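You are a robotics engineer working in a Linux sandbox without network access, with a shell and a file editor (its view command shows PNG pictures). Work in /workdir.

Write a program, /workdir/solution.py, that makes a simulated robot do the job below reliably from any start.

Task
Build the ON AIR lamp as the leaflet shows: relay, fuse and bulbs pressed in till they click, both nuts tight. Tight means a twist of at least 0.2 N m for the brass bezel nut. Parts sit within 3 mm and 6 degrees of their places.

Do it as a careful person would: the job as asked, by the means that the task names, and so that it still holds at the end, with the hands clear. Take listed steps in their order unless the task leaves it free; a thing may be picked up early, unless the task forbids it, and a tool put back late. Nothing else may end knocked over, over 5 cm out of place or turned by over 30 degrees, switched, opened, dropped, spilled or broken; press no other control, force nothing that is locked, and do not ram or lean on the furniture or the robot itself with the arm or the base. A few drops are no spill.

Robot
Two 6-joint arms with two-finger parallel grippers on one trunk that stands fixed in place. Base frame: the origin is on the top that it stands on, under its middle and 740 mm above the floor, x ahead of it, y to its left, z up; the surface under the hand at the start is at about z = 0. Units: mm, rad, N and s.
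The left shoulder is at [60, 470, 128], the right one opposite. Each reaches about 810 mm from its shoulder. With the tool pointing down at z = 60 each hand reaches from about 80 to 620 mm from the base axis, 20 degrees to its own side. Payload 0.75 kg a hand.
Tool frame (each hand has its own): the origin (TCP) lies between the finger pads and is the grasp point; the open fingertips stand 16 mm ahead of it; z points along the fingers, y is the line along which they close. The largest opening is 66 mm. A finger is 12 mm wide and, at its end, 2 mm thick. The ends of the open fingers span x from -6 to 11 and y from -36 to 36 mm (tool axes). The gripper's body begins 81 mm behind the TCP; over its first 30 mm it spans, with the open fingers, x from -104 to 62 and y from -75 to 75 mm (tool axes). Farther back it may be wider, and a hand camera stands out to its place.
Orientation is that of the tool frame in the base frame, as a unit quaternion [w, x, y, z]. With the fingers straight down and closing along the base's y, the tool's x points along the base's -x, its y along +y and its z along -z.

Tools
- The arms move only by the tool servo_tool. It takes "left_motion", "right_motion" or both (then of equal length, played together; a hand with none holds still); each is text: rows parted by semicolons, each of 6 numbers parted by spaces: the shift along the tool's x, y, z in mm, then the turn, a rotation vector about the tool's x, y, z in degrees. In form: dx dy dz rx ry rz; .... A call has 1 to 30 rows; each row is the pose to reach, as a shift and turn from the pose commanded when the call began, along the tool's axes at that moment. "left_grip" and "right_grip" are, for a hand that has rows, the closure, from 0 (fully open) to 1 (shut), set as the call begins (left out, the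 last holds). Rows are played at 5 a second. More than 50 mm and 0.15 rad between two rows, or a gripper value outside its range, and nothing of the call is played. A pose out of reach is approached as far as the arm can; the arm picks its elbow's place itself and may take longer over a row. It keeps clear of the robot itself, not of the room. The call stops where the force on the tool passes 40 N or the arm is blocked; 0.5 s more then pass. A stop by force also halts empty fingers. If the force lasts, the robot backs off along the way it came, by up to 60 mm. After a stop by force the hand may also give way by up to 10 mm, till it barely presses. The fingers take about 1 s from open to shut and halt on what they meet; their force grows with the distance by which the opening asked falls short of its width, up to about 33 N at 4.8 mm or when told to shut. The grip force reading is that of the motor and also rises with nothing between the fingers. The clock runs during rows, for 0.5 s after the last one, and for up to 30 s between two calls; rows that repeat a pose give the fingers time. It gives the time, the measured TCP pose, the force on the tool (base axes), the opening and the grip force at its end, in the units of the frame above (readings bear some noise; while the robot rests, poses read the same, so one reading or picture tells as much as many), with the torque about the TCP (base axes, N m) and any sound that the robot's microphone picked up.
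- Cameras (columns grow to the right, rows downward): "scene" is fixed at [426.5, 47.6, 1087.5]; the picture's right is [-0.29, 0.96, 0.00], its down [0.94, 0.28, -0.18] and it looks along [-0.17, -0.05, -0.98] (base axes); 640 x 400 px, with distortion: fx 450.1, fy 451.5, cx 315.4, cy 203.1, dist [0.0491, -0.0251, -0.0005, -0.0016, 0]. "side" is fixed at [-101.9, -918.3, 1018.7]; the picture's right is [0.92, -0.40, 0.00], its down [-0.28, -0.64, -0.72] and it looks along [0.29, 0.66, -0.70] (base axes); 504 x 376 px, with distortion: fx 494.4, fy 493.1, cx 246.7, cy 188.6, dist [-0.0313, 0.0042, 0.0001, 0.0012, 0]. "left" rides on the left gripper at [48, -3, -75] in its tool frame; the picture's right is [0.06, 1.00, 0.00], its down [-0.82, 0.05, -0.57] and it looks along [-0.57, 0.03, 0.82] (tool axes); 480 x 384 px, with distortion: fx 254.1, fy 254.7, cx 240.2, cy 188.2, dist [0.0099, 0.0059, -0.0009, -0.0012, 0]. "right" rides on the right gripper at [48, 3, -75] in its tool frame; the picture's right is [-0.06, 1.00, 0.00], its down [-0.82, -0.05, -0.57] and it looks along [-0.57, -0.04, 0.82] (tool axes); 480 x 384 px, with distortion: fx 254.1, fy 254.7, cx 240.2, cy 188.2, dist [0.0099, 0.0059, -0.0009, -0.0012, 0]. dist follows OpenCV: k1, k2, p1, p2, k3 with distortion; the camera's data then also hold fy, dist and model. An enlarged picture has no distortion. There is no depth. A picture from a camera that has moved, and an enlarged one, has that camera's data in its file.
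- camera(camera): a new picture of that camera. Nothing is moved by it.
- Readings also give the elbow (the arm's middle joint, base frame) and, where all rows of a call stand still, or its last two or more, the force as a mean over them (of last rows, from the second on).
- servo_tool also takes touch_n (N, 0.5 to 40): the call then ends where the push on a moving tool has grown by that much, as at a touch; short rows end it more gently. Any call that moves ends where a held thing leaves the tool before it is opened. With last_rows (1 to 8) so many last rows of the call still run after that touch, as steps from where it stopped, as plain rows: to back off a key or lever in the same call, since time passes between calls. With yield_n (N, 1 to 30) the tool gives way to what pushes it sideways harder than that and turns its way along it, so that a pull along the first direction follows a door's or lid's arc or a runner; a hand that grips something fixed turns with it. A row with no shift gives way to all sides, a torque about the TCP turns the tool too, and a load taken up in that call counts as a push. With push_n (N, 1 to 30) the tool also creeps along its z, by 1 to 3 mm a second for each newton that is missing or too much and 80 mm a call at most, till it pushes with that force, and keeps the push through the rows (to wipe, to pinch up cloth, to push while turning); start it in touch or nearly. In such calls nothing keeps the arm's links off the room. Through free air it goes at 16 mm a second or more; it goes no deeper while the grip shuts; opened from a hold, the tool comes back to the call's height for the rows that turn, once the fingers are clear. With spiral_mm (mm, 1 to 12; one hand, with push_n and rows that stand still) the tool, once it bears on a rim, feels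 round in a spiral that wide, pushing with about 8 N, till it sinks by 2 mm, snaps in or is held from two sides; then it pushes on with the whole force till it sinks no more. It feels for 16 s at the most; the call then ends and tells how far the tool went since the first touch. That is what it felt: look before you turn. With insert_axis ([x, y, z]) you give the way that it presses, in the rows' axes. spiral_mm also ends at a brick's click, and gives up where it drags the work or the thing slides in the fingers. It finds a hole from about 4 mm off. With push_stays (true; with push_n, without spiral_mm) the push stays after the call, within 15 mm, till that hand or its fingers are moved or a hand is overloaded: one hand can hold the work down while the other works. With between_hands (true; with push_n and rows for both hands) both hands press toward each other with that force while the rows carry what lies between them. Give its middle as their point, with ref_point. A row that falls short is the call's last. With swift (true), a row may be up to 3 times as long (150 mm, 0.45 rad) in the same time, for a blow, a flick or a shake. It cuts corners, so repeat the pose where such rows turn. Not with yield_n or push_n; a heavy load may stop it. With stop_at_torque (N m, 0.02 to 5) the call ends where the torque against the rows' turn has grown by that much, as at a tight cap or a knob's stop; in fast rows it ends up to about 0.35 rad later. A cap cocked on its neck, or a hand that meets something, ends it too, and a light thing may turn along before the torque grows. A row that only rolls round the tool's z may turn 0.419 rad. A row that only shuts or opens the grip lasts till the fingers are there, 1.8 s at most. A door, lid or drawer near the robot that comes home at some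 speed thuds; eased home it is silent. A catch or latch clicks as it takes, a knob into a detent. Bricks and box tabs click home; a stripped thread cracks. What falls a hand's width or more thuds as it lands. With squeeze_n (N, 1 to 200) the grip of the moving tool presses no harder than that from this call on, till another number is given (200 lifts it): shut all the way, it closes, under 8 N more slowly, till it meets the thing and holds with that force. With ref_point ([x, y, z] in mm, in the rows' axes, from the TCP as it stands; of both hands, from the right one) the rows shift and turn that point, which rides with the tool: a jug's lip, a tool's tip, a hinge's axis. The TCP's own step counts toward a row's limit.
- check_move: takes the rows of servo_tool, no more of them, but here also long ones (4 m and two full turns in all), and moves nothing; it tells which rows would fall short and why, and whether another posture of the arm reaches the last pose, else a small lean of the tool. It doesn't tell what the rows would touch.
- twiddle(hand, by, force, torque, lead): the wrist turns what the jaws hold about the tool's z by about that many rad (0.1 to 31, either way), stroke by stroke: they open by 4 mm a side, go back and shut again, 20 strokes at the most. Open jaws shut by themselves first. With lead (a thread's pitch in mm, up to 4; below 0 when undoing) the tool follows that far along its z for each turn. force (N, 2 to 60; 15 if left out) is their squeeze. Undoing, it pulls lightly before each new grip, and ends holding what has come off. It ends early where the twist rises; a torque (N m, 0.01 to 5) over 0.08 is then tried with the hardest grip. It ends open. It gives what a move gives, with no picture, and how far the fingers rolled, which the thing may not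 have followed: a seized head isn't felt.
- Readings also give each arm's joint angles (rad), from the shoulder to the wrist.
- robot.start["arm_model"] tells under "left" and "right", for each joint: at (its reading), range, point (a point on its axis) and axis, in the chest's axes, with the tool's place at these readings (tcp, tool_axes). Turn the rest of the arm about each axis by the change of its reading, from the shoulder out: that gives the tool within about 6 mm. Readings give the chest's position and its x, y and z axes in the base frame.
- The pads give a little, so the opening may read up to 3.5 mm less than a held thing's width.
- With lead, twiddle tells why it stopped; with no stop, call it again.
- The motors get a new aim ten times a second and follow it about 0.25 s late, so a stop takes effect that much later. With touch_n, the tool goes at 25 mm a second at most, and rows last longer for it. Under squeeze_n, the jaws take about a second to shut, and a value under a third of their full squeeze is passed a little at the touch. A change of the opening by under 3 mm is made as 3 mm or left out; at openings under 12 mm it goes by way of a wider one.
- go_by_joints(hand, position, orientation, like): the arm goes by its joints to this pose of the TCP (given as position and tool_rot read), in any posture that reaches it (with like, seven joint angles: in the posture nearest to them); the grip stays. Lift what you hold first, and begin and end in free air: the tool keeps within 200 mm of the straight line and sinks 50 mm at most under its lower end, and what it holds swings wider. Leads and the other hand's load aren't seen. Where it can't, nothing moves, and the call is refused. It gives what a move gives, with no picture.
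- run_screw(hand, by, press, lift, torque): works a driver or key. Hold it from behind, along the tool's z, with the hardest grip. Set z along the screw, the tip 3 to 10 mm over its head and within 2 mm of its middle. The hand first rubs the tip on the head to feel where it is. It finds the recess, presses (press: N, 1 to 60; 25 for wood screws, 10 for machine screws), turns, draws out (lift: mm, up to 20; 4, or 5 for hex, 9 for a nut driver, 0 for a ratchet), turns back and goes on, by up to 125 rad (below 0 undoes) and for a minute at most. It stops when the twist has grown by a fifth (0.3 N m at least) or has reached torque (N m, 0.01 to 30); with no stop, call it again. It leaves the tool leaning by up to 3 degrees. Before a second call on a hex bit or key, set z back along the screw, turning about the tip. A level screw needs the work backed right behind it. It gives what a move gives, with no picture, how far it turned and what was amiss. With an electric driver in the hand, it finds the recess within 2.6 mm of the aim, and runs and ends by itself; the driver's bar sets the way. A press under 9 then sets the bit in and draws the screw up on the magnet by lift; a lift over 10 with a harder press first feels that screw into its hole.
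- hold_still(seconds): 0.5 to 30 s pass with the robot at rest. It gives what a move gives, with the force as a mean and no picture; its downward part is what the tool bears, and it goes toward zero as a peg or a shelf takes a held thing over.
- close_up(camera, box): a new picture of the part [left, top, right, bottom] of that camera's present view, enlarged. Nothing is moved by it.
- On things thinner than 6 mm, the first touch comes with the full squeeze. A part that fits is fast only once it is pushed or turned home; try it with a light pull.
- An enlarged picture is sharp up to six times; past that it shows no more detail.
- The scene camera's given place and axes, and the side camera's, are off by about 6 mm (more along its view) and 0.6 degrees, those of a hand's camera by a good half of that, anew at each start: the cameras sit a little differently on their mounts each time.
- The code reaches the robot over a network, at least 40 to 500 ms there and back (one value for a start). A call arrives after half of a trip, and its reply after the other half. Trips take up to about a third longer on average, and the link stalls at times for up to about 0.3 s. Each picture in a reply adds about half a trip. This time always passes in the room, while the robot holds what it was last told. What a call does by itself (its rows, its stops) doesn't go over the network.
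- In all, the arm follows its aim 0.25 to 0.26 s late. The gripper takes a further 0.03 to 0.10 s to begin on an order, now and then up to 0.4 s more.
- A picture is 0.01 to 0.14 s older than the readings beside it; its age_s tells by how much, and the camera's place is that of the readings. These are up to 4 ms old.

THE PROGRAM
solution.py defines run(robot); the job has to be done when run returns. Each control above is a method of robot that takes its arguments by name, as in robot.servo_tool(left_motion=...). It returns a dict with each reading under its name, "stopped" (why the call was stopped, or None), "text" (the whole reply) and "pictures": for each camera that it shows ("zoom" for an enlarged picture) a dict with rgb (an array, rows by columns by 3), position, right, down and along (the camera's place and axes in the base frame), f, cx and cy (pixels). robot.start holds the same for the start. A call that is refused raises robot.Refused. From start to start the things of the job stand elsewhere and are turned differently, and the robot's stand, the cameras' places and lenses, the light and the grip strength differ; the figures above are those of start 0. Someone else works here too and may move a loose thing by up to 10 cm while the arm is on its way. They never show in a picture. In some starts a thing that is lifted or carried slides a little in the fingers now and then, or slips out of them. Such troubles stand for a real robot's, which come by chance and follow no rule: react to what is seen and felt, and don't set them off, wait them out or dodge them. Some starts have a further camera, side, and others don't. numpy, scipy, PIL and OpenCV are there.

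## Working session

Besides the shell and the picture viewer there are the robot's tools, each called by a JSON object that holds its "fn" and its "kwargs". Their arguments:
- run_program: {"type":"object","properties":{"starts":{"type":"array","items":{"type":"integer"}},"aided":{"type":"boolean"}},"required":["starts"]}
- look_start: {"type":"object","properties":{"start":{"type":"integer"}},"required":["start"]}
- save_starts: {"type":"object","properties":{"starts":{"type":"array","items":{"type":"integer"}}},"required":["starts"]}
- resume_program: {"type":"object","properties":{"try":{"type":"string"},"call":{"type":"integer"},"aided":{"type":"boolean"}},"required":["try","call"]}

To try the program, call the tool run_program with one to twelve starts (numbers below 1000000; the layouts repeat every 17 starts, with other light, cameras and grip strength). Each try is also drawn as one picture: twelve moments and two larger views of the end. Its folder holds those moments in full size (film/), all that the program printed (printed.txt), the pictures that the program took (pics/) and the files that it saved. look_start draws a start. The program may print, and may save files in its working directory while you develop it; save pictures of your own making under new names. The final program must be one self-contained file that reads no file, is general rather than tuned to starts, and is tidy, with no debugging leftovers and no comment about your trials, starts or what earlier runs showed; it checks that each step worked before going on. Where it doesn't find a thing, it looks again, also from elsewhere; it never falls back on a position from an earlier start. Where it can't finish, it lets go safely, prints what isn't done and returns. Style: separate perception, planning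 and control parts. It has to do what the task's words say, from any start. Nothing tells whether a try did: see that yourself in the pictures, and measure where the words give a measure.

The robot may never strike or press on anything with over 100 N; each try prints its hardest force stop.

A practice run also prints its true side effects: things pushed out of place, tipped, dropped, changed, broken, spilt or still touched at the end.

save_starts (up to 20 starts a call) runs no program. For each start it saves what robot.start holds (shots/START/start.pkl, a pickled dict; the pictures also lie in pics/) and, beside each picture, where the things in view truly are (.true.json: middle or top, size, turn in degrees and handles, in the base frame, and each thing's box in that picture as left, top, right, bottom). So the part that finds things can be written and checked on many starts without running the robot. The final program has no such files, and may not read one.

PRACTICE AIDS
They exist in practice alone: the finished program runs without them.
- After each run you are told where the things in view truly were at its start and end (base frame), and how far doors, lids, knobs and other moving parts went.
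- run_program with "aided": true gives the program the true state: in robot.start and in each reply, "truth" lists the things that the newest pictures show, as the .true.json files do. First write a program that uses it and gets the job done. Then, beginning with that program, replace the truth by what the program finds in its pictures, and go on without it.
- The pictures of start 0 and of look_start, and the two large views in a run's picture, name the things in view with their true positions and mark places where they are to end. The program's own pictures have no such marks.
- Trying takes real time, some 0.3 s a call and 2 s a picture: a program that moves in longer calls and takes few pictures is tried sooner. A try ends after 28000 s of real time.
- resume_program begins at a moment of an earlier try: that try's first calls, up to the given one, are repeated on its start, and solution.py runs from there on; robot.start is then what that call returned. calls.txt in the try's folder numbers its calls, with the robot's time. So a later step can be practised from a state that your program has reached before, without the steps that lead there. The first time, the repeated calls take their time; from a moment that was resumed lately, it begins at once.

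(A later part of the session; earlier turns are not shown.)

{"fn": "run_program", "kwargs": {"starts": [301,302,303,304,305,306,307,308,309,310,311,312]}}

```text
start 301: the program ran to its end; ended at 2275 s after 992 calls; force stops 0; side effects: none; picture: runs/054_start301/film.png
truly, at the start (base frame, mm): white reflector grid middle [370.0, 35.0, 32.0], turned -90.0 degrees; red letter lens middle [214.0, -341.0, 21.0], turned -44.0 degrees; red letter lens middle [178.0, -212.0, 19.0], turned 24.0 degrees; red letter lens middle [219.0, 272.0, 21.0], turned -57.0 degrees; red letter lens middle [389.0, 379.0, 21.0], turned 9.0 degrees; red letter lens middle [263.0, 361.0, 21.0], turned 16.0 degrees; black lamp bezel middle [463.0, 35.0, 22.0], turned -90.0 degrees; blue tally relay middle [480.0, 238.0, 19.0], turned -9.0 degrees; orange fuse carrier middle [305.0, -205.0, 17.0], turned 176.0 degrees; push-in bulb middle [445.0, 345.0, 35.0], turned 119.0 degrees; push-in bulb middle [334.0, 264.0, 19.0], turned -82.0 degrees; push-in bulb middle [455.0, 481.0, 9.0], turned -130.0 degrees; push-in bulb middle [497.0, -351.0, 19.0], turned -63.0 degrees; push-in bulb middle [450.0, -358.0, 19.0], turned 154.0 degrees; brass bezel nut middle [503.0, -207.0, 17.0], turned 138.0 degrees; brass bezel nut middle [364.0, -339.0, 17.0], turned 54.0 degrees
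truly, at the end (base frame, mm): white reflector grid middle [254.0, 35.0, 48.0], turned -89.0 degrees; red letter lens middle [251.0, 155.0, 71.0], turned -88.0 degrees; red letter lens middle [252.0, 107.0, 71.0], turned -88.0 degrees; red letter lens middle [254.0, 11.0, 71.0], turned -89.0 degrees; red letter lens middle [255.0, -36.0, 71.0], turned 91.0 degrees; red letter lens middle [257.0, -85.0, 71.0], turned -88.0 degrees; black lamp bezel middle [254.0, 35.0, 73.0], turned -88.0 degrees; blue tally relay middle [266.0, 59.0, 35.0], turned 90.0 degrees; push-in bulb middle [255.0, 11.0, 37.0], turned -167.0 degrees; push-in bulb middle [252.0, 155.0, 37.0], turned -120.0 degrees; push-in bulb middle [257.0, -37.0, 37.0], turned -164.0 degrees; push-in bulb middle [258.0, -85.0, 37.0], turned -122.0 degrees; brass bezel nut middle [251.0, 193.0, 83.0], turned 98.0 degrees; brass bezel nut middle [259.0, -123.0, 83.0], turned 33.0 degrees; teal t-shirt middle [319.0, -534.0, 36.0], its own corners (two of the hem, then the upper outer ends) [[395.0, -537.0, 1.0], [312.0, -563.0, 2.0], [291.0, -445.0, 10.0], [374.0, -600.0, 1.0]], the middle of its top edge [236.0, -476.0, 2.0], 17% lying open
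Setback: the bulb has been moved.
The lamp is built.

start 302: the program ran to its end; ended at 1967 s after 976 calls; force stops 0; side effects: none; picture: runs/054_start302/film.png
truly, at the start (base frame, mm): white reflector grid middle [370.0, 35.0, 32.0], turned -90.0 degrees; red letter lens middle [253.0, -223.0, 21.0], turned 67.0 degrees; red letter lens middle [229.0, -375.0, 18.0], turned 165.0 degrees; red letter lens middle [264.0, 278.0, 21.0], turned -45.0 degrees; red letter lens middle [345.0, 431.0, 21.0], turned 170.0 degrees; red letter lens middle [145.0, 224.0, 11.0], turned 76.0 degrees; black lamp bezel middle [463.0, 35.0, 22.0], turned -90.0 degrees; blue tally relay middle [427.0, 474.0, 9.0], turned 110.0 degrees; orange fuse carrier middle [336.0, -311.0, 17.0], turned 62.0 degrees; push-in bulb middle [333.0, 363.0, 19.0], turned 59.0 degrees; push-in bulb middle [380.0, 239.0, 19.0], turned 153.0 degrees; push-in bulb middle [484.0, 262.0, 19.0], turned 65.0 degrees; push-in bulb middle [317.0, -179.0, 19.0], turned 176.0 degrees; push-in bulb middle [351.0, -407.0, 8.0], turned 96.0 degrees; brass bezel nut middle [388.0, -199.0, 17.0], turned -150.0 degrees; brass bezel nut middle [296.0, -358.0, 17.0], turned 22.0 degrees
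truly, at the end (base frame, mm): white reflector grid middle [257.0, 36.0, 48.0], turned -91.0 degrees; red letter lens middle [258.0, 155.0, 71.0], turned 89.0 degrees; red letter lens middle [257.0, 108.0, 71.0], turned 90.0 degrees; red letter lens middle [257.0, 11.0, 71.0], turned -91.0 degrees; red letter lens middle [256.0, -37.0, 71.0], turned -91.0 degrees; red letter lens middle [255.0, -85.0, 71.0], turned -91.0 degrees; black lamp bezel middle [257.0, 34.0, 73.0], turned -91.0 degrees; blue tally relay middle [269.0, 59.0, 35.0], turned 89.0 degrees; orange fuse carrier middle [243.0, 59.0, 32.0], turned -120.0 degrees; push-in bulb middle [258.0, 155.0, 37.0], turned 180.0 degrees; push-in bulb middle [257.0, 107.0, 37.0], turned -163.0 degrees; push-in bulb middle [256.0, -37.0, 37.0], turned -133.0 degrees; push-in bulb middle [256.0, -85.0, 37.0], turned -46.0 degrees; brass bezel nut middle [258.0, 193.0, 83.0], turned -143.0 degrees; brass bezel nut middle [255.0, -123.0, 83.0], turned -48.0 degrees; teal t-shirt middle [319.0, -533.0, 36.0], its own corners (two of the hem, then the upper outer ends) [[395.0, -537.0, 1.0], [312.0, -563.0, 2.0], [292.0, -445.0, 10.0], [374.0, -600.0, 1.0]], the middle of its top edge [236.0, -476.0, 2.0], 17% lying open
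Setback: the grid has been moved.
The lamp is built.

start 303: the program ran to its end; ended at 2183 s after 940 calls; force stops 0; side effects: none; picture: runs/054_start303/film.png
truly, at the start (base frame, mm): white reflector grid middle [370.0, 35.0, 32.0], turned -90.0 degrees; red letter lens middle [284.0, -181.0, 21.0], turned 82.0 degrees; red letter lens middle [162.0, -147.0, 16.0], turned -154.0 degrees; red letter lens middle [146.0, 247.0, 11.0], turned 110.0 degrees; red letter lens middle [314.0, 453.0, 17.0], turned 117.0 degrees; red letter lens middle [206.0, 386.0, 21.0], turned 110.0 degrees; black lamp bezel middle [463.0, 35.0, 22.0], turned -90.0 degrees; blue tally relay middle [347.0, 344.0, 19.0], turned 48.0 degrees; orange fuse carrier middle [487.0, -168.0, 17.0], turned -151.0 degrees; push-in bulb middle [326.0, 280.0, 19.0], turned 111.0 degrees; push-in bulb middle [501.0, 347.0, 19.0], turned -19.0 degrees; push-in bulb middle [492.0, 425.0, 19.0], turned 72.0 degrees; push-in bulb middle [290.0, -399.0, 9.0], turned 56.0 degrees; push-in bulb middle [389.0, -188.0, 19.0], turned -131.0 degrees; brass bezel nut middle [515.0, -280.0, 9.0], turned 178.0 degrees; brass bezel nut middle [349.0, -336.0, 17.0], turned 90.0 degrees
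truly, at the end (base frame, mm): white reflector grid middle [258.0, 35.0, 48.0], turned -89.0 degrees; red letter lens middle [256.0, 155.0, 71.0], turned -89.0 degrees; red letter lens middle [256.0, 107.0, 71.0], turned 91.0 degrees; red letter lens middle [258.0, 11.0, 71.0], turned -89.0 degrees; red letter lens middle [259.0, -37.0, 71.0], turned -90.0 degrees; red letter lens middle [259.0, -85.0, 71.0], turned -90.0 degrees; black lamp bezel middle [257.0, 35.0, 73.0], turned -89.0 degrees; blue tally relay middle [269.0, 59.0, 35.0], turned -89.0 degrees; orange fuse carrier middle [243.0, 59.0, 32.0], turned 154.0 degrees; push-in bulb middle [258.0, 11.0, 37.0], turned -133.0 degrees; push-in bulb middle [257.0, 107.0, 37.0], turned 149.0 degrees; push-in bulb middle [256.0, 155.0, 37.0], turned -163.0 degrees; push-in bulb middle [259.0, -85.0, 37.0], turned -44.0 degrees; push-in bulb middle [258.0, -37.0, 37.0], turned -180.0 degrees; brass bezel nut middle [256.0, 193.0, 83.0], turned -140.0 degrees; brass bezel nut middle [259.0, -123.0, 83.0], turned 13.0 degrees
The lamp is built.

start 304: the program ran to its end; ended at 2179 s after 889 calls; force stops 0; side effects: none; picture: runs/054_start304/film.png
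truly, at the start (base frame, mm): white reflector grid middle [370.0, 35.0, 32.0], turned -90.0 degrees; red letter lens middle [147.0, -287.0, 11.0], turned 169.0 degrees; red letter lens middle [212.0, -207.0, 21.0], turned -11.0 degrees; red letter lens middle [159.0, 211.0, 13.0], turned 93.0 degrees; red letter lens middle [420.0, 491.0, 11.0], turned 130.0 degrees; red letter lens middle [231.0, 352.0, 21.0], turned 79.0 degrees; black lamp bezel middle [463.0, 35.0, 22.0], turned -90.0 degrees; blue tally relay middle [374.0, 431.0, 19.0], turned -44.0 degrees; orange fuse carrier middle [324.0, -202.0, 17.0], turned 170.0 degrees; push-in bulb middle [359.0, 485.0, 9.0], turned 3.0 degrees; push-in bulb middle [450.0, 260.0, 19.0], turned -50.0 degrees; push-in bulb middle [312.0, 489.0, 9.0], turned -107.0 degrees; push-in bulb middle [339.0, -407.0, 9.0], turned 96.0 degrees; push-in bulb middle [314.0, -311.0, 19.0], turned -61.0 degrees; brass bezel nut middle [372.0, -169.0, 17.0], turned 130.0 degrees; brass bezel nut middle [398.0, -371.0, 12.0], turned -44.0 degrees
truly, at the end (base frame, mm): white reflector grid middle [370.0, 35.0, 32.0], turned -90.0 degrees; red letter lens middle [147.0, -287.0, 11.0], turned 169.0 degrees; red letter lens middle [212.0, -207.0, 21.0], turned -11.0 degrees; red letter lens middle [158.0, 211.0, 13.0], turned 93.0 degrees; red letter lens middle [420.0, 491.0, 11.0], turned 130.0 degrees; red letter lens middle [231.0, 352.0, 21.0], turned 79.0 degrees; black lamp bezel middle [463.0, 35.0, 22.0], turned -90.0 degrees; blue tally relay middle [272.0, 59.0, 35.0], turned -90.0 degrees; orange fuse carrier middle [246.0, 59.0, 32.0], turned -124.0 degrees; push-in bulb middle [260.0, 11.0, 37.0], turned -134.0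 degrees; push-in bulb middle [260.0, -37.0, 37.0], turned -170.0 degrees; push-in bulb middle [260.0, 107.0, 37.0], turned 165.0 degrees; push-in bulb middle [339.0, -407.0, 9.0], turned 96.0 degrees; push-in bulb middle [260.0, 155.0, 37.0], turned -135.0 degrees; brass bezel nut middle [372.0, -169.0, 17.0], turned 130.0 degrees; brass bezel nut middle [398.0, -372.0, 12.0], turned -46.0 degrees
Setback: the relay does not go into its seat.
Setback: no bulb is in sight.
Setback: no bulb is in sight.
Setback: no bulb is in sight.
Setback: no bulb is in sight.
Setback: no bulb is in sight.
Setback: no bulb is in sight.
Setback: no bulb is in sight.
Not done: bulb, grid, lens A, lens N, lens I, lens O, lens R, bezel, nut, nut.

start 305: the program ran to its end; ended at 1868 s after 987 calls; force stops 0; side effects: none; picture: runs/054_start305/film.png
truly, at the start (base frame, mm): white reflector grid middle [370.0, -65.0, 32.0], turned -90.0 degrees; red letter lens middle [280.0, -432.0, 21.0], turned -13.0 degrees; red letter lens middle [200.0, -417.0, 21.0], turned 93.0 degrees; red letter lens middle [170.0, 166.0, 17.0], turned -177.0 degrees; red letter lens middle [468.0, 341.0, 19.0], turned 62.0 degrees; red letter lens middle [151.0, 90.0, 11.0], turned 24.0 degrees; black lamp bezel middle [463.0, -65.0, 22.0], turned -90.0 degrees; blue tally relay middle [385.0, 201.0, 19.0], turned 82.0 degrees; orange fuse carrier middle [539.0, -411.0, 7.0], turned 72.0 degrees; push-in bulb middle [345.0, 196.0, 19.0], turned 168.0 degrees; push-in bulb middle [329.0, 327.0, 19.0], turned 151.0 degrees; push-in bulb middle [418.0, 148.0, 19.0], turned -170.0 degrees; push-in bulb middle [417.0, -431.0, 19.0], turned -170.0 degrees; push-in bulb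 middle [398.0, -477.0, 11.0], turned -112.0 degrees; brass bezel nut middle [287.0, -292.0, 17.0], turned 99.0 degrees; brass bezel nut middle [381.0, -377.0, 17.0], turned 118.0 degrees
truly, at the end (base frame, mm): white reflector grid middle [257.0, -64.0, 48.0], turned -90.0 degrees; red letter lens middle [257.0, 55.0, 71.0], turned -90.0 degrees; red letter lens middle [257.0, 8.0, 71.0], turned -90.0 degrees; red letter lens middle [257.0, -89.0, 71.0], turned -90.0 degrees; red letter lens middle [257.0, -137.0, 71.0], turned -90.0 degrees; red letter lens middle [257.0, -185.0, 71.0], turned -90.0 degrees; black lamp bezel middle [257.0, -64.0, 73.0], turned -90.0 degrees; blue tally relay middle [269.0, -40.0, 35.0], turned 90.0 degrees; orange fuse carrier middle [243.0, -40.0, 32.0], turned 19.0 degrees; push-in bulb middle [257.0, 8.0, 37.0], turned 165.0 degrees; push-in bulb middle [257.0, 56.0, 37.0], turned -180.0 degrees; push-in bulb middle [258.0, -136.0, 37.0], turned -165.0 degrees; push-in bulb middle [258.0, -184.0, 37.0], turned -165.0 degrees; brass bezel nut middle [257.0, 94.0, 83.0], turned -21.0 degrees; brass bezel nut middle [258.0, -222.0, 83.0], turned 91.0 degrees; teal t-shirt middle [319.0, -634.0, 36.0], its own corners (two of the hem, then the upper outer ends) [[395.0, -637.0, 1.0], [312.0, -663.0, 2.0], [291.0, -545.0, 10.0], [374.0, -700.0, 1.0]], the middle of its top edge [236.0, -576.0, 2.0], 17% lying open
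The lamp is built.

start 306: the program ran to its end; ended at 2038 s after 1044 calls; force stops 0; side effects: none; picture: runs/054_start306/film.png
truly, at the start (base frame, mm): white reflector grid middle [370.0, -65.0, 32.0], turned -90.0 degrees; red letter lens middle [263.0, -352.0, 21.0], turned -14.0 degrees; red letter lens middle [165.0, -181.0, 16.0], turned -85.0 degrees; red letter lens middle [257.0, 288.0, 21.0], turned 73.0 degrees; red letter lens middle [370.0, 227.0, 21.0], turned 77.0 degrees; red letter lens middle [153.0, 124.0, 11.0], turned -88.0 degrees; black lamp bezel middle [463.0, -65.0, 22.0], turned -90.0 degrees; blue tally relay middle [415.0, 353.0, 13.0], turned -59.0 degrees; orange fuse carrier middle [365.0, -278.0, 17.0], turned 142.0 degrees; push-in bulb middle [341.0, 374.0, 9.0], turned -149.0 degrees; push-in bulb middle [348.0, 319.0, 19.0], turned -147.0 degrees; push-in bulb middle [496.0, 319.0, 19.0], turned -119.0 degrees; push-in bulb middle [455.0, -298.0, 18.0], turned 68.0 degrees; push-in bulb middle [475.0, -396.0, 19.0], turned 175.0 degrees; brass bezel nut middle [371.0, -442.0, 17.0], turned -18.0 degrees; brass bezel nut middle [492.0, -332.0, 17.0], turned 176.0 degrees
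truly, at the end (base frame, mm): white reflector grid middle [253.0, -66.0, 48.0], turned -91.0 degrees; red letter lens middle [255.0, 54.0, 71.0], turned 89.0 degrees; red letter lens middle [255.0, 6.0, 71.0], turned 89.0 degrees; red letter lens middle [252.0, -90.0, 71.0], turned -91.0 degrees; red letter lens middle [252.0, -138.0, 71.0], turned 89.0 degrees; red letter lens middle [251.0, -186.0, 71.0], turned -91.0 degrees; black lamp bezel middle [253.0, -66.0, 73.0], turned -91.0 degrees; blue tally relay middle [267.0, -42.0, 35.0], turned -92.0 degrees; orange fuse carrier middle [241.0, -42.0, 32.0], turned 179.0 degrees; push-in bulb middle [257.0, 54.0, 37.0], turned 163.0 degrees; push-in bulb middle [254.0, -90.0, 37.0], turned 148.0 degrees; push-in bulb middle [256.0, 6.0, 37.0], turned 163.0 degrees; push-in bulb middle [252.0, -138.0, 37.0], turned 134.0 degrees; push-in bulb middle [251.0, -186.0, 37.0], turned 130.0 degrees; brass bezel nut middle [251.0, -224.0, 83.0], turned -41.0 degrees; brass bezel nut middle [258.0, 92.0, 83.0], turned -160.0 degrees
Setback: the fingers missed the lens I.
The lamp is built.

start 307: the program ran to its end; ended at 2220 s after 1012 calls; force stops 0; side effects: none; picture: runs/054_start307/film.png
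truly, at the start (base frame, mm): white reflector grid middle [370.0, 35.0, 32.0], turned -90.0 degrees; red letter lens middle [170.0, -60.0, 17.0], turned -38.0 degrees; red letter lens middle [230.0, -377.0, 17.0], turned 88.0 degrees; red letter lens middle [147.0, 274.0, 11.0], turned 120.0 degrees; red letter lens middle [453.0, 473.0, 11.0], turned -68.0 degrees; red letter lens middle [282.0, 366.0, 21.0], turned -115.0 degrees; black lamp bezel middle [463.0, 35.0, 22.0], turned -90.0 degrees; blue tally relay middle [323.0, 259.0, 19.0], turned -18.0 degrees; orange fuse carrier middle [296.0, -186.0, 17.0], turned 136.0 degrees; push-in bulb middle [477.0, 261.0, 19.0], turned -61.0 degrees; push-in bulb middle [382.0, 459.0, 9.0], turned 59.0 degrees; push-in bulb middle [318.0, 460.0, 9.0], turned -122.0 degrees; push-in bulb middle [307.0, -274.0, 19.0], turned -61.0 degrees; push-in bulb middle [339.0, -360.0, 19.0], turned -146.0 degrees; brass bezel nut middle [504.0, -340.0, 17.0], turned 21.0 degrees; brass bezel nut middle [379.0, -269.0, 17.0], turned 25.0 degrees
truly, at the end (base frame, mm): white reflector grid middle [260.0, 29.0, 48.0], turned -91.0 degrees; red letter lens middle [262.0, 148.0, 71.0], turned -91.0 degrees; red letter lens middle [262.0, 100.0, 71.0], turned -90.0 degrees; red letter lens middle [261.0, 5.0, 71.0], turned -91.0 degrees; red letter lens middle [260.0, -43.0, 71.0], turned -91.0 degrees; red letter lens middle [259.0, -91.0, 71.0], turned -91.0 degrees; black lamp bezel middle [260.0, 28.0, 73.0], turned -91.0 degrees; blue tally relay middle [272.0, 52.0, 35.0], turned -90.0 degrees; orange fuse carrier middle [246.0, 52.0, 32.0], turned -124.0 degrees; push-in bulb middle [259.0, 4.0, 37.0], turned -165.0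 degrees; push-in bulb middle [260.0, 100.0, 37.0], turned 160.0 degrees; push-in bulb middle [261.0, 148.0, 37.0], turned -120.0 degrees; push-in bulb middle [259.0, -44.0, 37.0], turned -132.0 degrees; push-in bulb middle [258.0, -92.0, 37.0], turned -148.0 degrees; brass bezel nut middle [261.0, 186.0, 83.0], turned -37.0 degrees; brass bezel nut middle [258.0, -130.0, 83.0], turned -32.0 degrees
Setback: the lamp is not where it was.
The lamp is built.

start 308: the program ran to its end; ended at 1977 s after 1040 calls; force stops 0; side effects: none; picture: runs/054_start308/film.png
truly, at the start (base frame, mm): white reflector grid middle [370.0, -65.0, 32.0], turned -90.0 degrees; red letter lens middle [269.0, -392.0, 21.0], turned -108.0 degrees; red letter lens middle [153.0, -226.0, 11.0], turned 171.0 degrees; red letter lens middle [172.0, 202.0, 17.0], turned -177.0 degrees; red letter lens middle [425.0, 352.0, 17.0], turned 65.0 degrees; red letter lens middle [288.0, 238.0, 21.0], turned 121.0 degrees; black lamp bezel middle [463.0, -65.0, 22.0], turned -90.0 degrees; blue tally relay middle [474.0, 215.0, 19.0], turned 177.0 degrees; orange fuse carrier middle [384.0, -290.0, 17.0], turned -148.0 degrees; push-in bulb middle [359.0, 241.0, 19.0], turned -92.0 degrees; push-in bulb middle [301.0, 161.0, 19.0], turned 17.0 degrees; push-in bulb middle [306.0, 364.0, 9.0], turned 145.0 degrees; push-in bulb middle [459.0, -291.0, 19.0], turned -57.0 degrees; push-in bulb middle [488.0, -463.0, 19.0], turned -148.0 degrees; brass bezel nut middle [404.0, -374.0, 17.0], turned -95.0 degrees; brass bezel nut middle [317.0, -297.0, 17.0], turned 134.0 degrees
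truly, at the end (base frame, mm): white reflector grid middle [257.0, -66.0, 48.0], turned -91.0 degrees; red letter lens middle [259.0, 54.0, 71.0], turned 89.0 degrees; red letter lens middle [258.0, 6.0, 71.0], turned -91.0 degrees; red letter lens middle [256.0, -89.0, 71.0], turned -91.0 degrees; red letter lens middle [255.0, -138.0, 71.0], turned -91.0 degrees; red letter lens middle [255.0, -186.0, 71.0], turned -91.0 degrees; black lamp bezel middle [257.0, -65.0, 73.0], turned -91.0 degrees; blue tally relay middle [270.0, -42.0, 35.0], turned 89.0 degrees; push-in bulb middle [259.0, 6.0, 37.0], turned 180.0 degrees; push-in bulb middle [257.0, -90.0, 37.0], turned 178.0 degrees; push-in bulb middle [259.0, 54.0, 37.0], turned -61.0 degrees; push-in bulb middle [256.0, -138.0, 37.0], turned 162.0 degrees; push-in bulb middle [255.0, -186.0, 37.0], turned 146.0 degrees; brass bezel nut middle [254.0, -224.0, 83.0], turned -71.0 degrees; brass bezel nut middle [260.0, 92.0, 83.0], turned 66.0 degrees; teal t-shirt middle [319.0, -634.0, 36.0], its own corners (two of the hem, then the upper outer ends) [[395.0, -637.0, 1.0], [312.0, -663.0, 2.0], [291.0, -545.0, 10.0], [374.0, -700.0, 1.0]], the middle of its top edge [236.0, -576.0, 2.0], 17% lying open
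Setback: the arm was stopped: stopped in row 6 (right hand): the held thing left the tool; the commanded pose is now the measured one.
The lamp is built.

start 309: the program ran to its end; ended at 1988 s after 1137 calls; force stops 0; side effects: none; picture: runs/054_start309/film.png
truly, at the start (base frame, mm): white reflector grid middle [370.0, 35.0, 32.0], turned -90.0 degrees; red letter lens middle [172.0, -74.0, 17.0], turned 174.0 degrees; red letter lens middle [175.0, -313.0, 18.0], turned -178.0 degrees; red letter lens middle [292.0, 301.0, 21.0], turned 107.0 degrees; red letter lens middle [423.0, 493.0, 11.0], turned 113.0 degrees; red letter lens middle [193.0, 373.0, 21.0], turned -112.0 degrees; black lamp bezel middle [463.0, 35.0, 22.0], turned -90.0 degrees; blue tally relay middle [348.0, 401.0, 19.0], turned 179.0 degrees; orange fuse carrier middle [358.0, -237.0, 17.0], turned -102.0 degrees; push-in bulb middle [425.0, 431.0, 19.0], turned -53.0 degrees; push-in bulb middle [490.0, 354.0, 19.0], turned 43.0 degrees; push-in bulb middle [383.0, 335.0, 19.0], turned 121.0 degrees; push-in bulb middle [495.0, -336.0, 19.0], turned -25.0 degrees; push-in bulb middle [420.0, -193.0, 19.0], turned 168.0 degrees; brass bezel nut middle [402.0, -360.0, 17.0], turned 30.0 degrees; brass bezel nut middle [398.0, -239.0, 17.0], turned -155.0 degrees
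truly, at the end (base frame, mm): white reflector grid middle [256.0, 33.0, 48.0], turned -90.0 degrees; red letter lens middle [255.0, 154.0, 71.0], turned 90.0 degrees; red letter lens middle [255.0, 106.0, 71.0], turned 90.0 degrees; red letter lens middle [256.0, 9.0, 71.0], turned -90.0 degrees; red letter lens middle [256.0, -39.0, 71.0], turned 90.0 degrees; red letter lens middle [256.0, -87.0, 71.0], turned -90.0 degrees; black lamp bezel middle [255.0, 34.0, 73.0], turned -90.0 degrees; blue tally relay middle [267.0, 57.0, 35.0], turned 90.0 degrees; orange fuse carrier middle [241.0, 57.0, 32.0], turned -104.0 degrees; push-in bulb middle [254.0, 105.0, 37.0], turned -179.0 degrees; push-in bulb middle [255.0, 9.0, 37.0], turned -175.0 degrees; push-in bulb middle [256.0, -87.0, 37.0], turned 178.0 degrees; push-in bulb middle [255.0, -39.0, 37.0], turned -149.0 degrees; brass bezel nut middle [256.0, -125.0, 83.0], turned 27.0 degrees; brass bezel nut middle [254.0, 191.0, 83.0], turned -74.0 degrees; teal t-shirt middle [319.0, -534.0, 36.0], its own corners (two of the hem, then the upper outer ends) [[395.0, -537.0, 1.0], [312.0, -563.0, 2.0], [292.0, -445.0, 10.0], [374.0, -600.0, 1.0]], the middle of its top edge [236.0, -476.0, 2.0], 17% lying open
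Setback: the fuse is not where it was seen.
Setback: the fuse cannot be put down as it is held.
The lamp is built.

start 310: the program ran to its end; ended at 2287 s after 1024 calls; force stops 0; side effects: none; picture: runs/054_start310/film.png
truly, at the start (base frame, mm): white reflector grid middle [370.0, 35.0, 32.0], turned -90.0 degrees; red letter lens middle [170.0, -351.0, 17.0], turned 115.0 degrees; red letter lens middle [285.0, -207.0, 21.0], turned -153.0 degrees; red letter lens middle [265.0, 297.0, 21.0], turned 158.0 degrees; red letter lens middle [330.0, 477.0, 11.0], turned 65.0 degrees; red letter lens middle [165.0, 224.0, 16.0], turned 170.0 degrees; black lamp bezel middle [463.0, 35.0, 22.0], turned -90.0 degrees; blue tally relay middle [424.0, 263.0, 19.0], turned -129.0 degrees; orange fuse carrier middle [428.0, -194.0, 17.0], turned 167.0 degrees; push-in bulb middle [363.0, 370.0, 19.0], turned 19.0 degrees; push-in bulb middle [402.0, 314.0, 19.0], turned -63.0 degrees; push-in bulb middle [495.0, -249.0, 19.0], turned -169.0 degrees; push-in bulb middle [416.0, -300.0, 19.0], turned -120.0 degrees; brass bezel nut middle [382.0, -341.0, 17.0], turned -72.0 degrees; brass bezel nut middle [493.0, -297.0, 17.0], turned -37.0 degrees; green parts board middle [345.0, 35.0, 12.0], turned -90.0 degrees
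truly, at the end (base frame, mm): white reflector grid middle [254.0, 35.0, 48.0], turned -90.0 degrees; red letter lens middle [255.0, 155.0, 71.0], turned -90.0 degrees; red letter lens middle [255.0, 107.0, 71.0], turned 90.0 degrees; red letter lens middle [254.0, 11.0, 71.0], turned -90.0 degrees; red letter lens middle [254.0, -37.0, 71.0], turned -91.0 degrees; red letter lens middle [253.0, -86.0, 71.0], turned -90.0 degrees; black lamp bezel middle [254.0, 35.0, 73.0], turned -90.0 degrees; blue tally relay middle [266.0, 58.0, 35.0], turned 89.0 degrees; orange fuse carrier middle [240.0, 58.0, 32.0], turned -146.0 degrees; push-in bulb middle [254.0, 106.0, 37.0], turned -180.0 degrees; push-in bulb middle [254.0, 10.0, 37.0], turned 135.0 degrees; push-in bulb middle [254.0, -38.0, 37.0], turned -179.0 degrees; push-in bulb middle [254.0, -86.0, 37.0], turned -164.0 degrees; brass bezel nut middle [254.0, -124.0, 83.0], turned -161.0 degrees; brass bezel nut middle [254.0, 192.0, 83.0], turned -97.0 degrees; teal t-shirt middle [319.0, -534.0, 36.0], its own corners (two of the hem, then the upper outer ends) [[395.0, -537.0, 1.0], [312.0, -563.0, 2.0], [291.0, -445.0, 10.0], [374.0, -600.0, 1.0]], the middle of its top edge [236.0, -476.0, 2.0], 17% lying open
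Setback: the grid has been moved.
The lamp is built.

start 311: the program ran to its end; ended at 1979 s after 993 calls; force stops 0; side effects: none; picture: runs/054_start311/film.png
truly, at the start (base frame, mm): white reflector grid middle [351.0, 68.0, 32.0], turned -87.0 degrees; red letter lens middle [224.0, -324.0, 21.0], turned -166.0 degrees; red letter lens middle [152.0, -80.0, 15.0], turned 50.0 degrees; red letter lens middle [173.0, 256.0, 17.0], turned -179.0 degrees; red letter lens middle [512.0, 420.0, 19.0], turned -166.0 degrees; red letter lens middle [251.0, 353.0, 21.0], turned 8.0 degrees; black lamp bezel middle [463.0, 35.0, 22.0], turned -90.0 degrees; blue tally relay middle [330.0, 457.0, 9.0], turned 88.0 degrees; orange fuse carrier middle [469.0, -182.0, 17.0], turned 172.0 degrees; push-in bulb middle [350.0, 374.0, 19.0], turned -104.0 degrees; push-in bulb middle [310.0, 355.0, 19.0], turned -165.0 degrees; push-in bulb middle [383.0, 381.0, 19.0], turned 177.0 degrees; push-in bulb middle [427.0, -171.0, 19.0], turned -103.0 degrees; push-in bulb middle [403.0, -264.0, 19.0], turned -97.0 degrees; brass bezel nut middle [504.0, -234.0, 17.0], turned -103.0 degrees; brass bezel nut middle [417.0, -374.0, 10.0], turned -160.0 degrees
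truly, at the end (base frame, mm): white reflector grid middle [254.0, 35.0, 48.0], turned -91.0 degrees; red letter lens middle [256.0, 155.0, 71.0], turned 89.0 degrees; red letter lens middle [255.0, 107.0, 71.0], turned -91.0 degrees; red letter lens middle [254.0, 11.0, 71.0], turned -91.0 degrees; red letter lens middle [253.0, -37.0, 71.0], turned 89.0 degrees; red letter lens middle [253.0, -85.0, 71.0], turned -91.0 degrees; black lamp bezel middle [254.0, 34.0, 73.0], turned -91.0 degrees; blue tally relay middle [267.0, 58.0, 35.0], turned 89.0 degrees; orange fuse carrier middle [241.0, 59.0, 32.0], turned -136.0 degrees; push-in bulb middle [255.0, 106.0, 37.0], turned 179.0 degrees; push-in bulb middle [254.0, 10.0, 37.0], turned -137.0 degrees; push-in bulb middle [256.0, 154.0, 37.0], turned -105.0 degrees; push-in bulb middle [253.0, -38.0, 37.0], turned 179.0 degrees; push-in bulb middle [252.0, -86.0, 37.0], turned 149.0 degrees; brass bezel nut middle [257.0, 192.0, 83.0], turned -141.0 degrees; brass bezel nut middle [252.0, -124.0, 83.0], turned 178.0 degrees
Setback: the lens R has been moved.
The lamp is built.

start 312: the program ran to its end; ended at 1999 s after 1014 calls; force stops 0; side effects: none; picture: runs/054_start312/film.png
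truly, at the start (base frame, mm): white reflector grid middle [370.0, 35.0, 32.0], turned -90.0 degrees; red letter lens middle [269.0, -357.0, 21.0], turned -88.0 degrees; red letter lens middle [220.0, -221.0, 21.0], turned -76.0 degrees; red letter lens middle [153.0, 253.0, 11.0], turned 12.0 degrees; red letter lens middle [391.0, 405.0, 21.0], turned -121.0 degrees; red letter lens middle [200.0, 403.0, 21.0], turned 74.0 degrees; black lamp bezel middle [463.0, 35.0, 22.0], turned -90.0 degrees; blue tally relay middle [372.0, 304.0, 19.0], turned 83.0 degrees; orange fuse carrier middle [433.0, -172.0, 17.0], turned -117.0 degrees; push-in bulb middle [460.0, 467.0, 9.0], turned -73.0 degrees; push-in bulb middle [305.0, 276.0, 19.0], turned -142.0 degrees; push-in bulb middle [434.0, 265.0, 18.0], turned -146.0 degrees; push-in bulb middle [485.0, -167.0, 19.0], turned -110.0 degrees; push-in bulb middle [324.0, -298.0, 19.0], turned -101.0 degrees; brass bezel nut middle [514.0, -293.0, 9.0], turned 107.0 degrees; brass bezel nut middle [390.0, -354.0, 17.0], turned 159.0 degrees
truly, at the end (base frame, mm): white reflector grid middle [252.0, 35.0, 48.0], turned -90.0 degrees; red letter lens middle [251.0, 155.0, 71.0], turned -90.0 degrees; red letter lens middle [252.0, 107.0, 71.0], turned -90.0 degrees; red letter lens middle [252.0, 11.0, 71.0], turned -90.0 degrees; red letter lens middle [251.0, -37.0, 71.0], turned 90.0 degrees; red letter lens middle [252.0, -85.0, 71.0], turned -90.0 degrees; black lamp bezel middle [252.0, 34.0, 73.0], turned -90.0 degrees; blue tally relay middle [264.0, 58.0, 35.0], turned 90.0 degrees; orange fuse carrier middle [238.0, 58.0, 32.0], turned -124.0 degrees; push-in bulb middle [252.0, 154.0, 37.0], turned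 -120.0 degrees; push-in bulb middle [252.0, 10.0, 37.0], turned 150.0 degrees; push-in bulb middle [252.0, -38.0, 37.0], turned -173.0 degrees; push-in bulb middle [251.0, -86.0, 37.0], turned 165.0 degrees; brass bezel nut middle [252.0, 192.0, 83.0], turned 159.0 degrees; brass bezel nut middle [251.0, -124.0, 83.0], turned 149.0 degrees; teal t-shirt middle [319.0, -534.0, 36.0], its own corners (two of the hem, then the upper outer ends) [[395.0, -537.0, 1.0], [312.0, -563.0, 2.0], [291.0, -445.0, 10.0], [374.0, -600.0, 1.0]], the middle of its top edge [236.0, -476.0, 2.0], 17% lying open
Setback: the lens N is not where it was seen.
The lamp is built.
```

```bash
cd /workdir; ls runs/054_start304 runs/054_start304/pics | head -30; ls runs/054_start304/pics | wc -l; ls runs/054_start304/pics | grep -c scene; ls runs/054_start304/pics | grep scene | tr '\n' ' '; cat src/h_bench.py
```

```text
runs/054_start304:
calls.txt
film
film.png
pics
printed.txt
solution.py

runs/054_start304/pics:
000_left.json
000_left.png
000_right.json
000_right.png
000_scene.json
000_scene.png
000_side.json
000_side.png
007_scene.json
007_scene.png
008_zoom.json
008_zoom.png
009_zoom.json
009_zoom.png
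010_zoom.json
010_zoom.png
014_left.json
014_left.png
018_left.json
018_left.png
023_left.json
512
32
000_scene.json 000_scene.png 007_scene.json 007_scene.png 188_scene.json 188_scene.png 484_scene.json 484_scene.png 546_scene.json 546_scene.png 550_scene.json 550_scene.png 612_scene.json 612_scene.png 616_scene.json 616_scene.png 677_scene.json 677_scene.png 681_scene.json 681_scene.png 742_scene.json 742_scene.png 746_scene.json 746_scene.png 810_scene.json 810_scene.png 814_scene.json 814_scene.png 878_scene.json 878_scene.png 882_scene.json 882_scene.png 

# ======================================================================================
# Perception, part 3: keeping track of the things on the bench.
# ======================================================================================

AREA = np.array([[-160, -520], [320, 520]])
# Where each hand's camera looks to learn the arm: x, y toward its own side, distance, turn and lean.
SURVEY_LOOKS = ((40, 110, 230, 0, 0), (150, 260, 230, -70, 0), (20, 100, 190, 80, 0), (0, 40, 190, 20, -35),
                (160, 280, 210, 30, -20), (100, 60, 210, -100, 10), (10, 110, 180, -30, 25), (0, 120, 170, 160, 0))

SEARCH_SPOTS = [(x, side * y) for side in (1, -1) for y in (380, 220, 60) for x in (190, 40, -110)]


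class Bench:
    """What the program knows of the things, and the looks by which it learns it."""

    def __init__(self, rig):
        self.rig, self.scene, self.heaps, self.misses, self.alarms = rig, None, [], [], []
        self.looks, self.spots = SURVEY_LOOKS, itertools.cycle(SEARCH_SPOTS)
        self.things = [Thing(BOARD, np.eye(4)), Thing(BASE, np.eye(4)), Thing(GRID, shift(110, 0, MAT_TOP)),
                       Thing(BEZEL, shift(RAILS[0][0], 0, MAT_TOP + 8))]

    def loose(self, seat):
        """The known parts that would suit a seat."""
        return [thing for thing in self.things
                if thing.kind is seat.kind and thing.letter == seat.letter and not thing.seat]

    def others(self, part):
        return [thing for thing in self.things if thing is not part]

    def carrier(self, seat):
        return next(thing for thing in self.things if thing.kind is seat.carrier)

    def place_of(self, seat):
        return self.carrier(seat).T @ seat.T

    def stands_in(self, part, seat, slack=0.0):
        """Whether a bulb, the fuse or the relay stands in this socket, be it home or not."""
        off = (part.T - self.place_of(seat))[:3, 3]
        return seat.kind in PINS and angle_between(part.T[:3, 2], UP) < 10 + 2 * slack \
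            and np.linalg.norm(off[:2]) < 2.5 + slack and off[2] < seat.entry - 1 + slack

    def space(self, without=None):
        return Space(self.rig.arms, self.others(without), self.heaps)

    def travel(self, arm, q, grasp=None):
        """Takes the arm to these joint angles on a free way."""
        way = self.space(grasp and grasp.part).way(arm, q, grasp and grasp.held)
        if way is None:
            raise Setback("there is no free way for the arm")
        self.rig.swing(arm, way)

    def open_hand(self, arm):
        """Opens the fingers as far as there is room, to clear the camera's view."""
        space = self.space()
        for width in np.arange(WIDEST, arm.width + 3, -8):
            if space.free(arm.tool, mitten(width), 3):
                return self.rig.grip(arm, width)

    def park(self, arm):
        """Takes the arm to its own side, out of the fixed camera's view and the other arm's way."""
        q = arm.chain.solve(shift(260, 560 * arm.side, 220) @ DOWN)
        if np.abs(q - arm.q).max() > 0.05:
            if self.scene is None:
                self.rig.swing(arm, [q])
            else:
                self.travel(arm, q)

    def employ(self, arm):
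        for other in self.rig.arms:
            if other is not arm:
                self.park(other)

    def survey(self):
        """Finds the lamp, and every part that is not fitted yet, with the fixed camera."""
        for arm in self.rig.arms:
            self.park(arm)
        whole = View(self.rig.picture("scene"), self.scene)
        if self.scene is None:
            whole.T = inverse(find_board(whole, self.things)) @ whole.given
        points = [(x, y, 15) for x in range(*AREA[:, 0], 30) for y in range(*AREA[:, 1], 30)]
        tiles = [View(self.rig.picture("scene", box), whole.T) for box in tile_boxes(whole, np.array(points), 3)]
        if self.scene is None:
            self.place_cameras(whole, tiles)
        plan = Plan(tiles, *AREA)
        for view in tiles:
            view.level = plan.level
        self.heaps = find_heaps(whole)
        self.follow_frames(tiles)
        self.things = [thing for thing in self.things if thing.seat or thing.kind not in PARTS
                       or still_there(thing, tiles, near(self.things[:4], thing.middle))]
        self.things += find_parts(plan, self.things, self.unlikely)
        dev_things(self)  # DEV

    def unlikely(self, point):
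        """Whether a place lies on a heap, or close looks have twice found nothing there."""
        return sum(np.linalg.norm((point - miss)[:2]) < 10 for miss in self.misses) > 1 \
            or any(heap.clearance(np.array([[*point[:2], 40]]))[0] < -18 for heap in self.heaps)

    def place_cameras(self, whole, tiles):
        """Ties the fixed camera, and through it the robot, to the board."""
        pivot = (90, 0, 20)
        camera, _ = fit_camera(tiles, whole.T, self.things, (), [10, 10, 10, 1, 1, 1], (12, 8, 5, 4), pivot)
        camera, fit = fit_camera(tiles, camera, self.things[:2], self.things[2:], [5, 5, 5, 0.5, 0.5, 0.5], (4, 3, 2),
                                 pivot)
        if fit.support < 0.5:
            raise Setback("the lamp's base is not in sight")
        self.scene = camera
        for view in tiles + [whole]:
            view.T = camera
        base = camera @ inverse(whole.given)
        for arm in self.rig.arms:
            arm.calibration.base = level(base)

    def follow_frames(self, tiles):
        """Finds the lamp by its topmost frame, and the frames that are still loose."""
        frames = self.things[1:4]
        top = [thing for thing in frames if thing.fitted][-1]
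        for thing in [top] + [thing for thing in frames if not thing.fitted]:
            screens = [other for other in self.others(thing) if other.kind is LENS and other.fitted
                       or other.kind not in PARTS and not (other.fitted and thing.fitted)]
            found, support = find_frame(thing, tiles, screens)
            motion = found.T @ inverse(thing.T)
            dev_note("frame", thing, support, to_vector(inverse(thing.T) @ found.T))  # DEV
            if thing is not top:
                thing.T = found.T
            elif support > 0.6 and top.displacement(level(motion)) > 3:
                self.move_lamp(level(motion))

    def move_lamp(self, motion):
        if self.things[1].displacement(motion) > 2.4: dev_note("LAMP MOVED", to_vector(motion))  # DEV
        for thing in self.things:
            if thing.fitted or thing.seat:
                thing.T = motion @ thing.T

    def search(self, seat):
        """Looks over the table with the hands' cameras, on from where the last search ended, for a seat's part."""
        for _ in SEARCH_SPOTS:
            point = np.array([*next(self.spots), MAT_TOP])
            arm = self.rig.arms[0 if point[1] > 0 else 1]
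            self.employ(arm)
            way = self.space().way_to_view(arm, point, 270, view_cost(arm, [], 0, 45))
            if way:
                self.rig.swing(arm, way)
                self.open_hand(arm)
                plan = Plan([self.look(arm)], point[:2] - 170, point[:2] + 170)
                self.things += find_parts(plan, self.things, self.unlikely)
            if self.loose(seat):
                return
        self.misses = []

    def look(self, arm, grasp=None, learn=True):
        """A view from the hand's camera. What it shows of the board and the base refines the arm's calibration."""
        self.rig.call("hold_still", seconds=0.5)
        calibration = arm.calibration
        view = View(self.rig.picture(arm.name), calibration.camera(arm.q))
        riding = [Thing(fingers(round(arm.width), 1.5), np.eye(4))] + ([grasp.held] if grasp else [])
        doubt = calibration.doubt(arm.q)
        marks = self.things[:4 if doubt[1] > 0.4 else 2]

        def screens(camera):
            tool = camera @ inverse(calibration.seat())
            return [thing.at(tool @ thing.T) for thing in riding] + [
                thing for thing in self.others(grasp and grasp.part) if thing not in marks]
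        DEVSTATE["look"] = ""  # DEV
        if learn:
            if calibration.proven:
                self.watch_lamp(view, screens(view.T))
            camera, fit = locate_hand_camera(view, doubt, marks, screens)
            dev_look(self, arm, view, camera, fit)  # DEV
            if fit.support > 0.7 and fit.count > 60:
                calibration.add(arm.q, camera, 4 * fit.covariance)
        view.T = calibration.camera(arm.q)
        view.screens = [riding[0].at(arm.tool)]
        return view

    def watch_things(self, view, part, held=()):
        """Raises a setback, once for each place, where a view shows that a loose thing other than this part moved."""
        for thing in near(self.others(part)[1:], view.T[:3, 3], 260):
            if not (thing.fitted or thing.seat or any(np.linalg.norm(thing.middle - at) < 8 for at in self.alarms)):
                screens = view.screens + list(held) + [other for other in self.others(part)[1:] if other is not thing]
                if has_left(thing, view, screens):
                    self.alarms.append(thing.middle)
                    raise Setback(f"the {thing} has been moved")

    def move_by_stud(self, seat, point):
        """The lamp was drawn by a nut's stud to this point; it turned about the other stud."""
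        here, other = self.place_of(seat)[:3, 3], apply(self.things[1].T, -seat.T[:3, 3])
        self.move_lamp(shift(*point[:2]) @ turn(z=heading(point - other) - heading(here - other)) @ shift(*-here[:2]))

    def watch_lamp(self, view, screens):
        """The lamp stands loose on the mat; follows it where a view shows clearly that it has slid."""
        base = self.things[1]
        shown = apply(base.T, Trace(*entries(view, view.T, [base], screens)[0]).points)
        if len(shown) < 40:
            return

        def motion_to(thing):
            motion = level(thing.T) @ inverse(level(base.T))
            return motion, np.linalg.norm(apply(motion, shown) - shown, axis=1).mean()
        found, fit = measure_frame(base, view, screens, False)
        if fit.count > 80 and fit.support < 0.9:
            found, fit = measure_frame(base, view, screens, True)
        if motion_to(found)[1] > 1.0:
            found, fit = fit_thing(found, [view], screens, (1.5, 1.5, 1.5, 0.3, 0.3, 0.5))
        motion, slide = motion_to(found)
        certain = 4 * np.sqrt(fit.covariance[0, 0] + fit.covariance[1, 1] + 9 * fit.covariance[5, 5])
        if fit.count > 80 and fit.support > 0.75 and slide > 1.5 and base.displacement(motion) > max(2.5, certain):
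            self.move_lamp(motion)

    def calibrate(self, arm):
        """Learns where the arm truly is, from views of the board in different postures."""
        arm.calibration.forget()
        for x, y, distance, yaw, lean in self.looks:
            seat = arm.calibration.seat()
            camera = turn(z=yaw * arm.side) @ turn(y=lean) @ DOWN @ pose(rotation=seat[:3, :3])
            tool = shift(*((x, y * arm.side, 20) - distance * camera[:3, 2])) @ camera @ inverse(seat)
            tool[2, 3] = max(tool[2, 3], 130)
            q, _ = posture(arm, tool)
            if q is not None:
                self.rig.swing(arm, [q])
                self.look(arm)
        self.park(arm)
        arm.calibration.proven = arm.calibration.agreeing() >= 5
        dev_note("agreeing", arm.calibration.agreeing())  # DEV
        if not arm.calibration.proven:
            self.looks = self.looks[2:] + self.looks[:2]
            raise Setback(f"the {arm.name} hand's camera does not find the board")

    def view_of(self, arm, part, earlier, slant=0, leeway=45):
        """A view of a part from close by, from another direction than the earlier views."""
        way = self.space().way_to_view(arm, part.middle, 165 if part.kind in PARTS else 230,
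                                       view_cost(arm, earlier, slant, leeway))
        if way is None:
            raise OutOfView(f"the {part} cannot be looked at")
        self.rig.swing(arm, way)
        self.open_hand(arm)
        view = self.look(arm)
        self.watch_things(view, part)
        return view

    def examine(self, arm, part):
        """Measures where a loose part lies, from two sides; gives the views."""
        views, screens = [], near(self.others(part), part.middle, 70 if part.kind in PARTS else 250)
        for _ in range(2):
            views.append(self.view_of(arm, part, views))
        found, score = measure_loose(part, views, screens)
        if 0.15 < score < 0.6:
            third = self.view_of(arm, part, views)
            for pair in [[view, third] for view in views]:
                found, score, views = max((found, score, views), (*measure_loose(part, pair, screens), pair),
                                          key=lambda option: option[1])
        dev_fit("examine", part, found, score, views, screens)  # DEV
        if score < 0.55:
            if part.kind in PARTS:
                self.misses.append(part.middle)
                self.things.remove(part)
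            raise Setback(f"the {part} is not where it was seen")
        part.T = found.T
        return views

    def in_hand(self, grasp, learn=True):
        """Measures anew how a part sits in the fingers; gives the view."""
        arm = grasp.arm
        view = self.look(arm, grasp, learn)
        if arm.width < 0.5 * grasp.hold.width:
            raise Setback(f"the {grasp.part} has slipped out of the fingers")
        found, score = measure_held(grasp.placed, arm.tool, view, grasp.touched)
        dev_fit("in hand", grasp.placed, found, score, [view], [], arm.tool)  # DEV
        if score < 0.4:
            raise Setback(f"the {grasp.part} is not in the fingers as it was taken")
        grasp.held = found.at(inverse(arm.tool) @ found.T)
        return view

    def on_stud(self, arm, nut, seat):
        """Measures where a nut stands between the open fingers; the lamp has come along with it."""
        view, screens = self.look(arm, learn=False), near(self.others(nut)[2:], nut.middle)
        options = [fit_thing(nut, [view], screens, (reach, reach, 0.5, 0.3, 0.3, 0.3), reach > 2)
                   for reach in (1.5, 4.0)]
        found, fit = max(options, key=lambda option: option[1].support + 0.05 * (option is options[0]))
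        dev_fit("on stud", nut, found, judge(found, fit, view, screens), [view], screens)  # DEV
        if judge(found, fit, view, screens) < 0.45:
            raise Setback("the nut is not between the fingers")
        self.move_by_stud(seat, found.T[:3, 3])
        nut.T = shift(*found.T[:3, 3])

    def sight_seat(self, seat, view, part):
        """Where one view shows a seat to be; the part is in the picture as given."""
        carrier = self.carrier(seat)
        screens = [part] + [thing for thing in self.things if thing.fitted and thing is not carrier]
        found, fit = measure_frame(carrier, view, screens, False)
        if fit.count > 40 and fit.support < 0.75:
            found, fit = measure_frame(carrier, view, screens, True)
            if fit.support < 0.45:
                raise Setback("the lamp is not where it was")
        goal = level(found.T @ inverse(carrier.T)) @ self.place_of(seat)
        dev_note("seat", goal[:2, 3] - self.place_of(seat)[:2, 3], fit.support, fit.count)  # DEV
        return goal

    def inspect(self, arm, part, seat):
        """How high a part that was let go stands over its seat, by slanting views."""
        views = []
        for _ in range(2):
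            views.append(self.view_of(arm, part, views, 45, 15))
            goal = self.sight_seat(seat, views[-1], part)
            expected = part.at(nearest_alike(part, goal, part.T))
            screens = near(self.others(part), part.middle, 70 if part.kind in PARTS else 250)
            found, score = measure_seated(expected, views, screens, seat.entry)
            dev_fit("inspect", expected, found, score, views, screens)  # DEV
            if score > 0.6:
                break
        if score < 0.45:
            part.seat = None
            raise Setback(f"the {part} is not in its seat")
        part.T = found.T
        base = part.shape.corners[0]
        return float((apply(found.T, base) - apply(expected.T, base))[:, 2].max())
```

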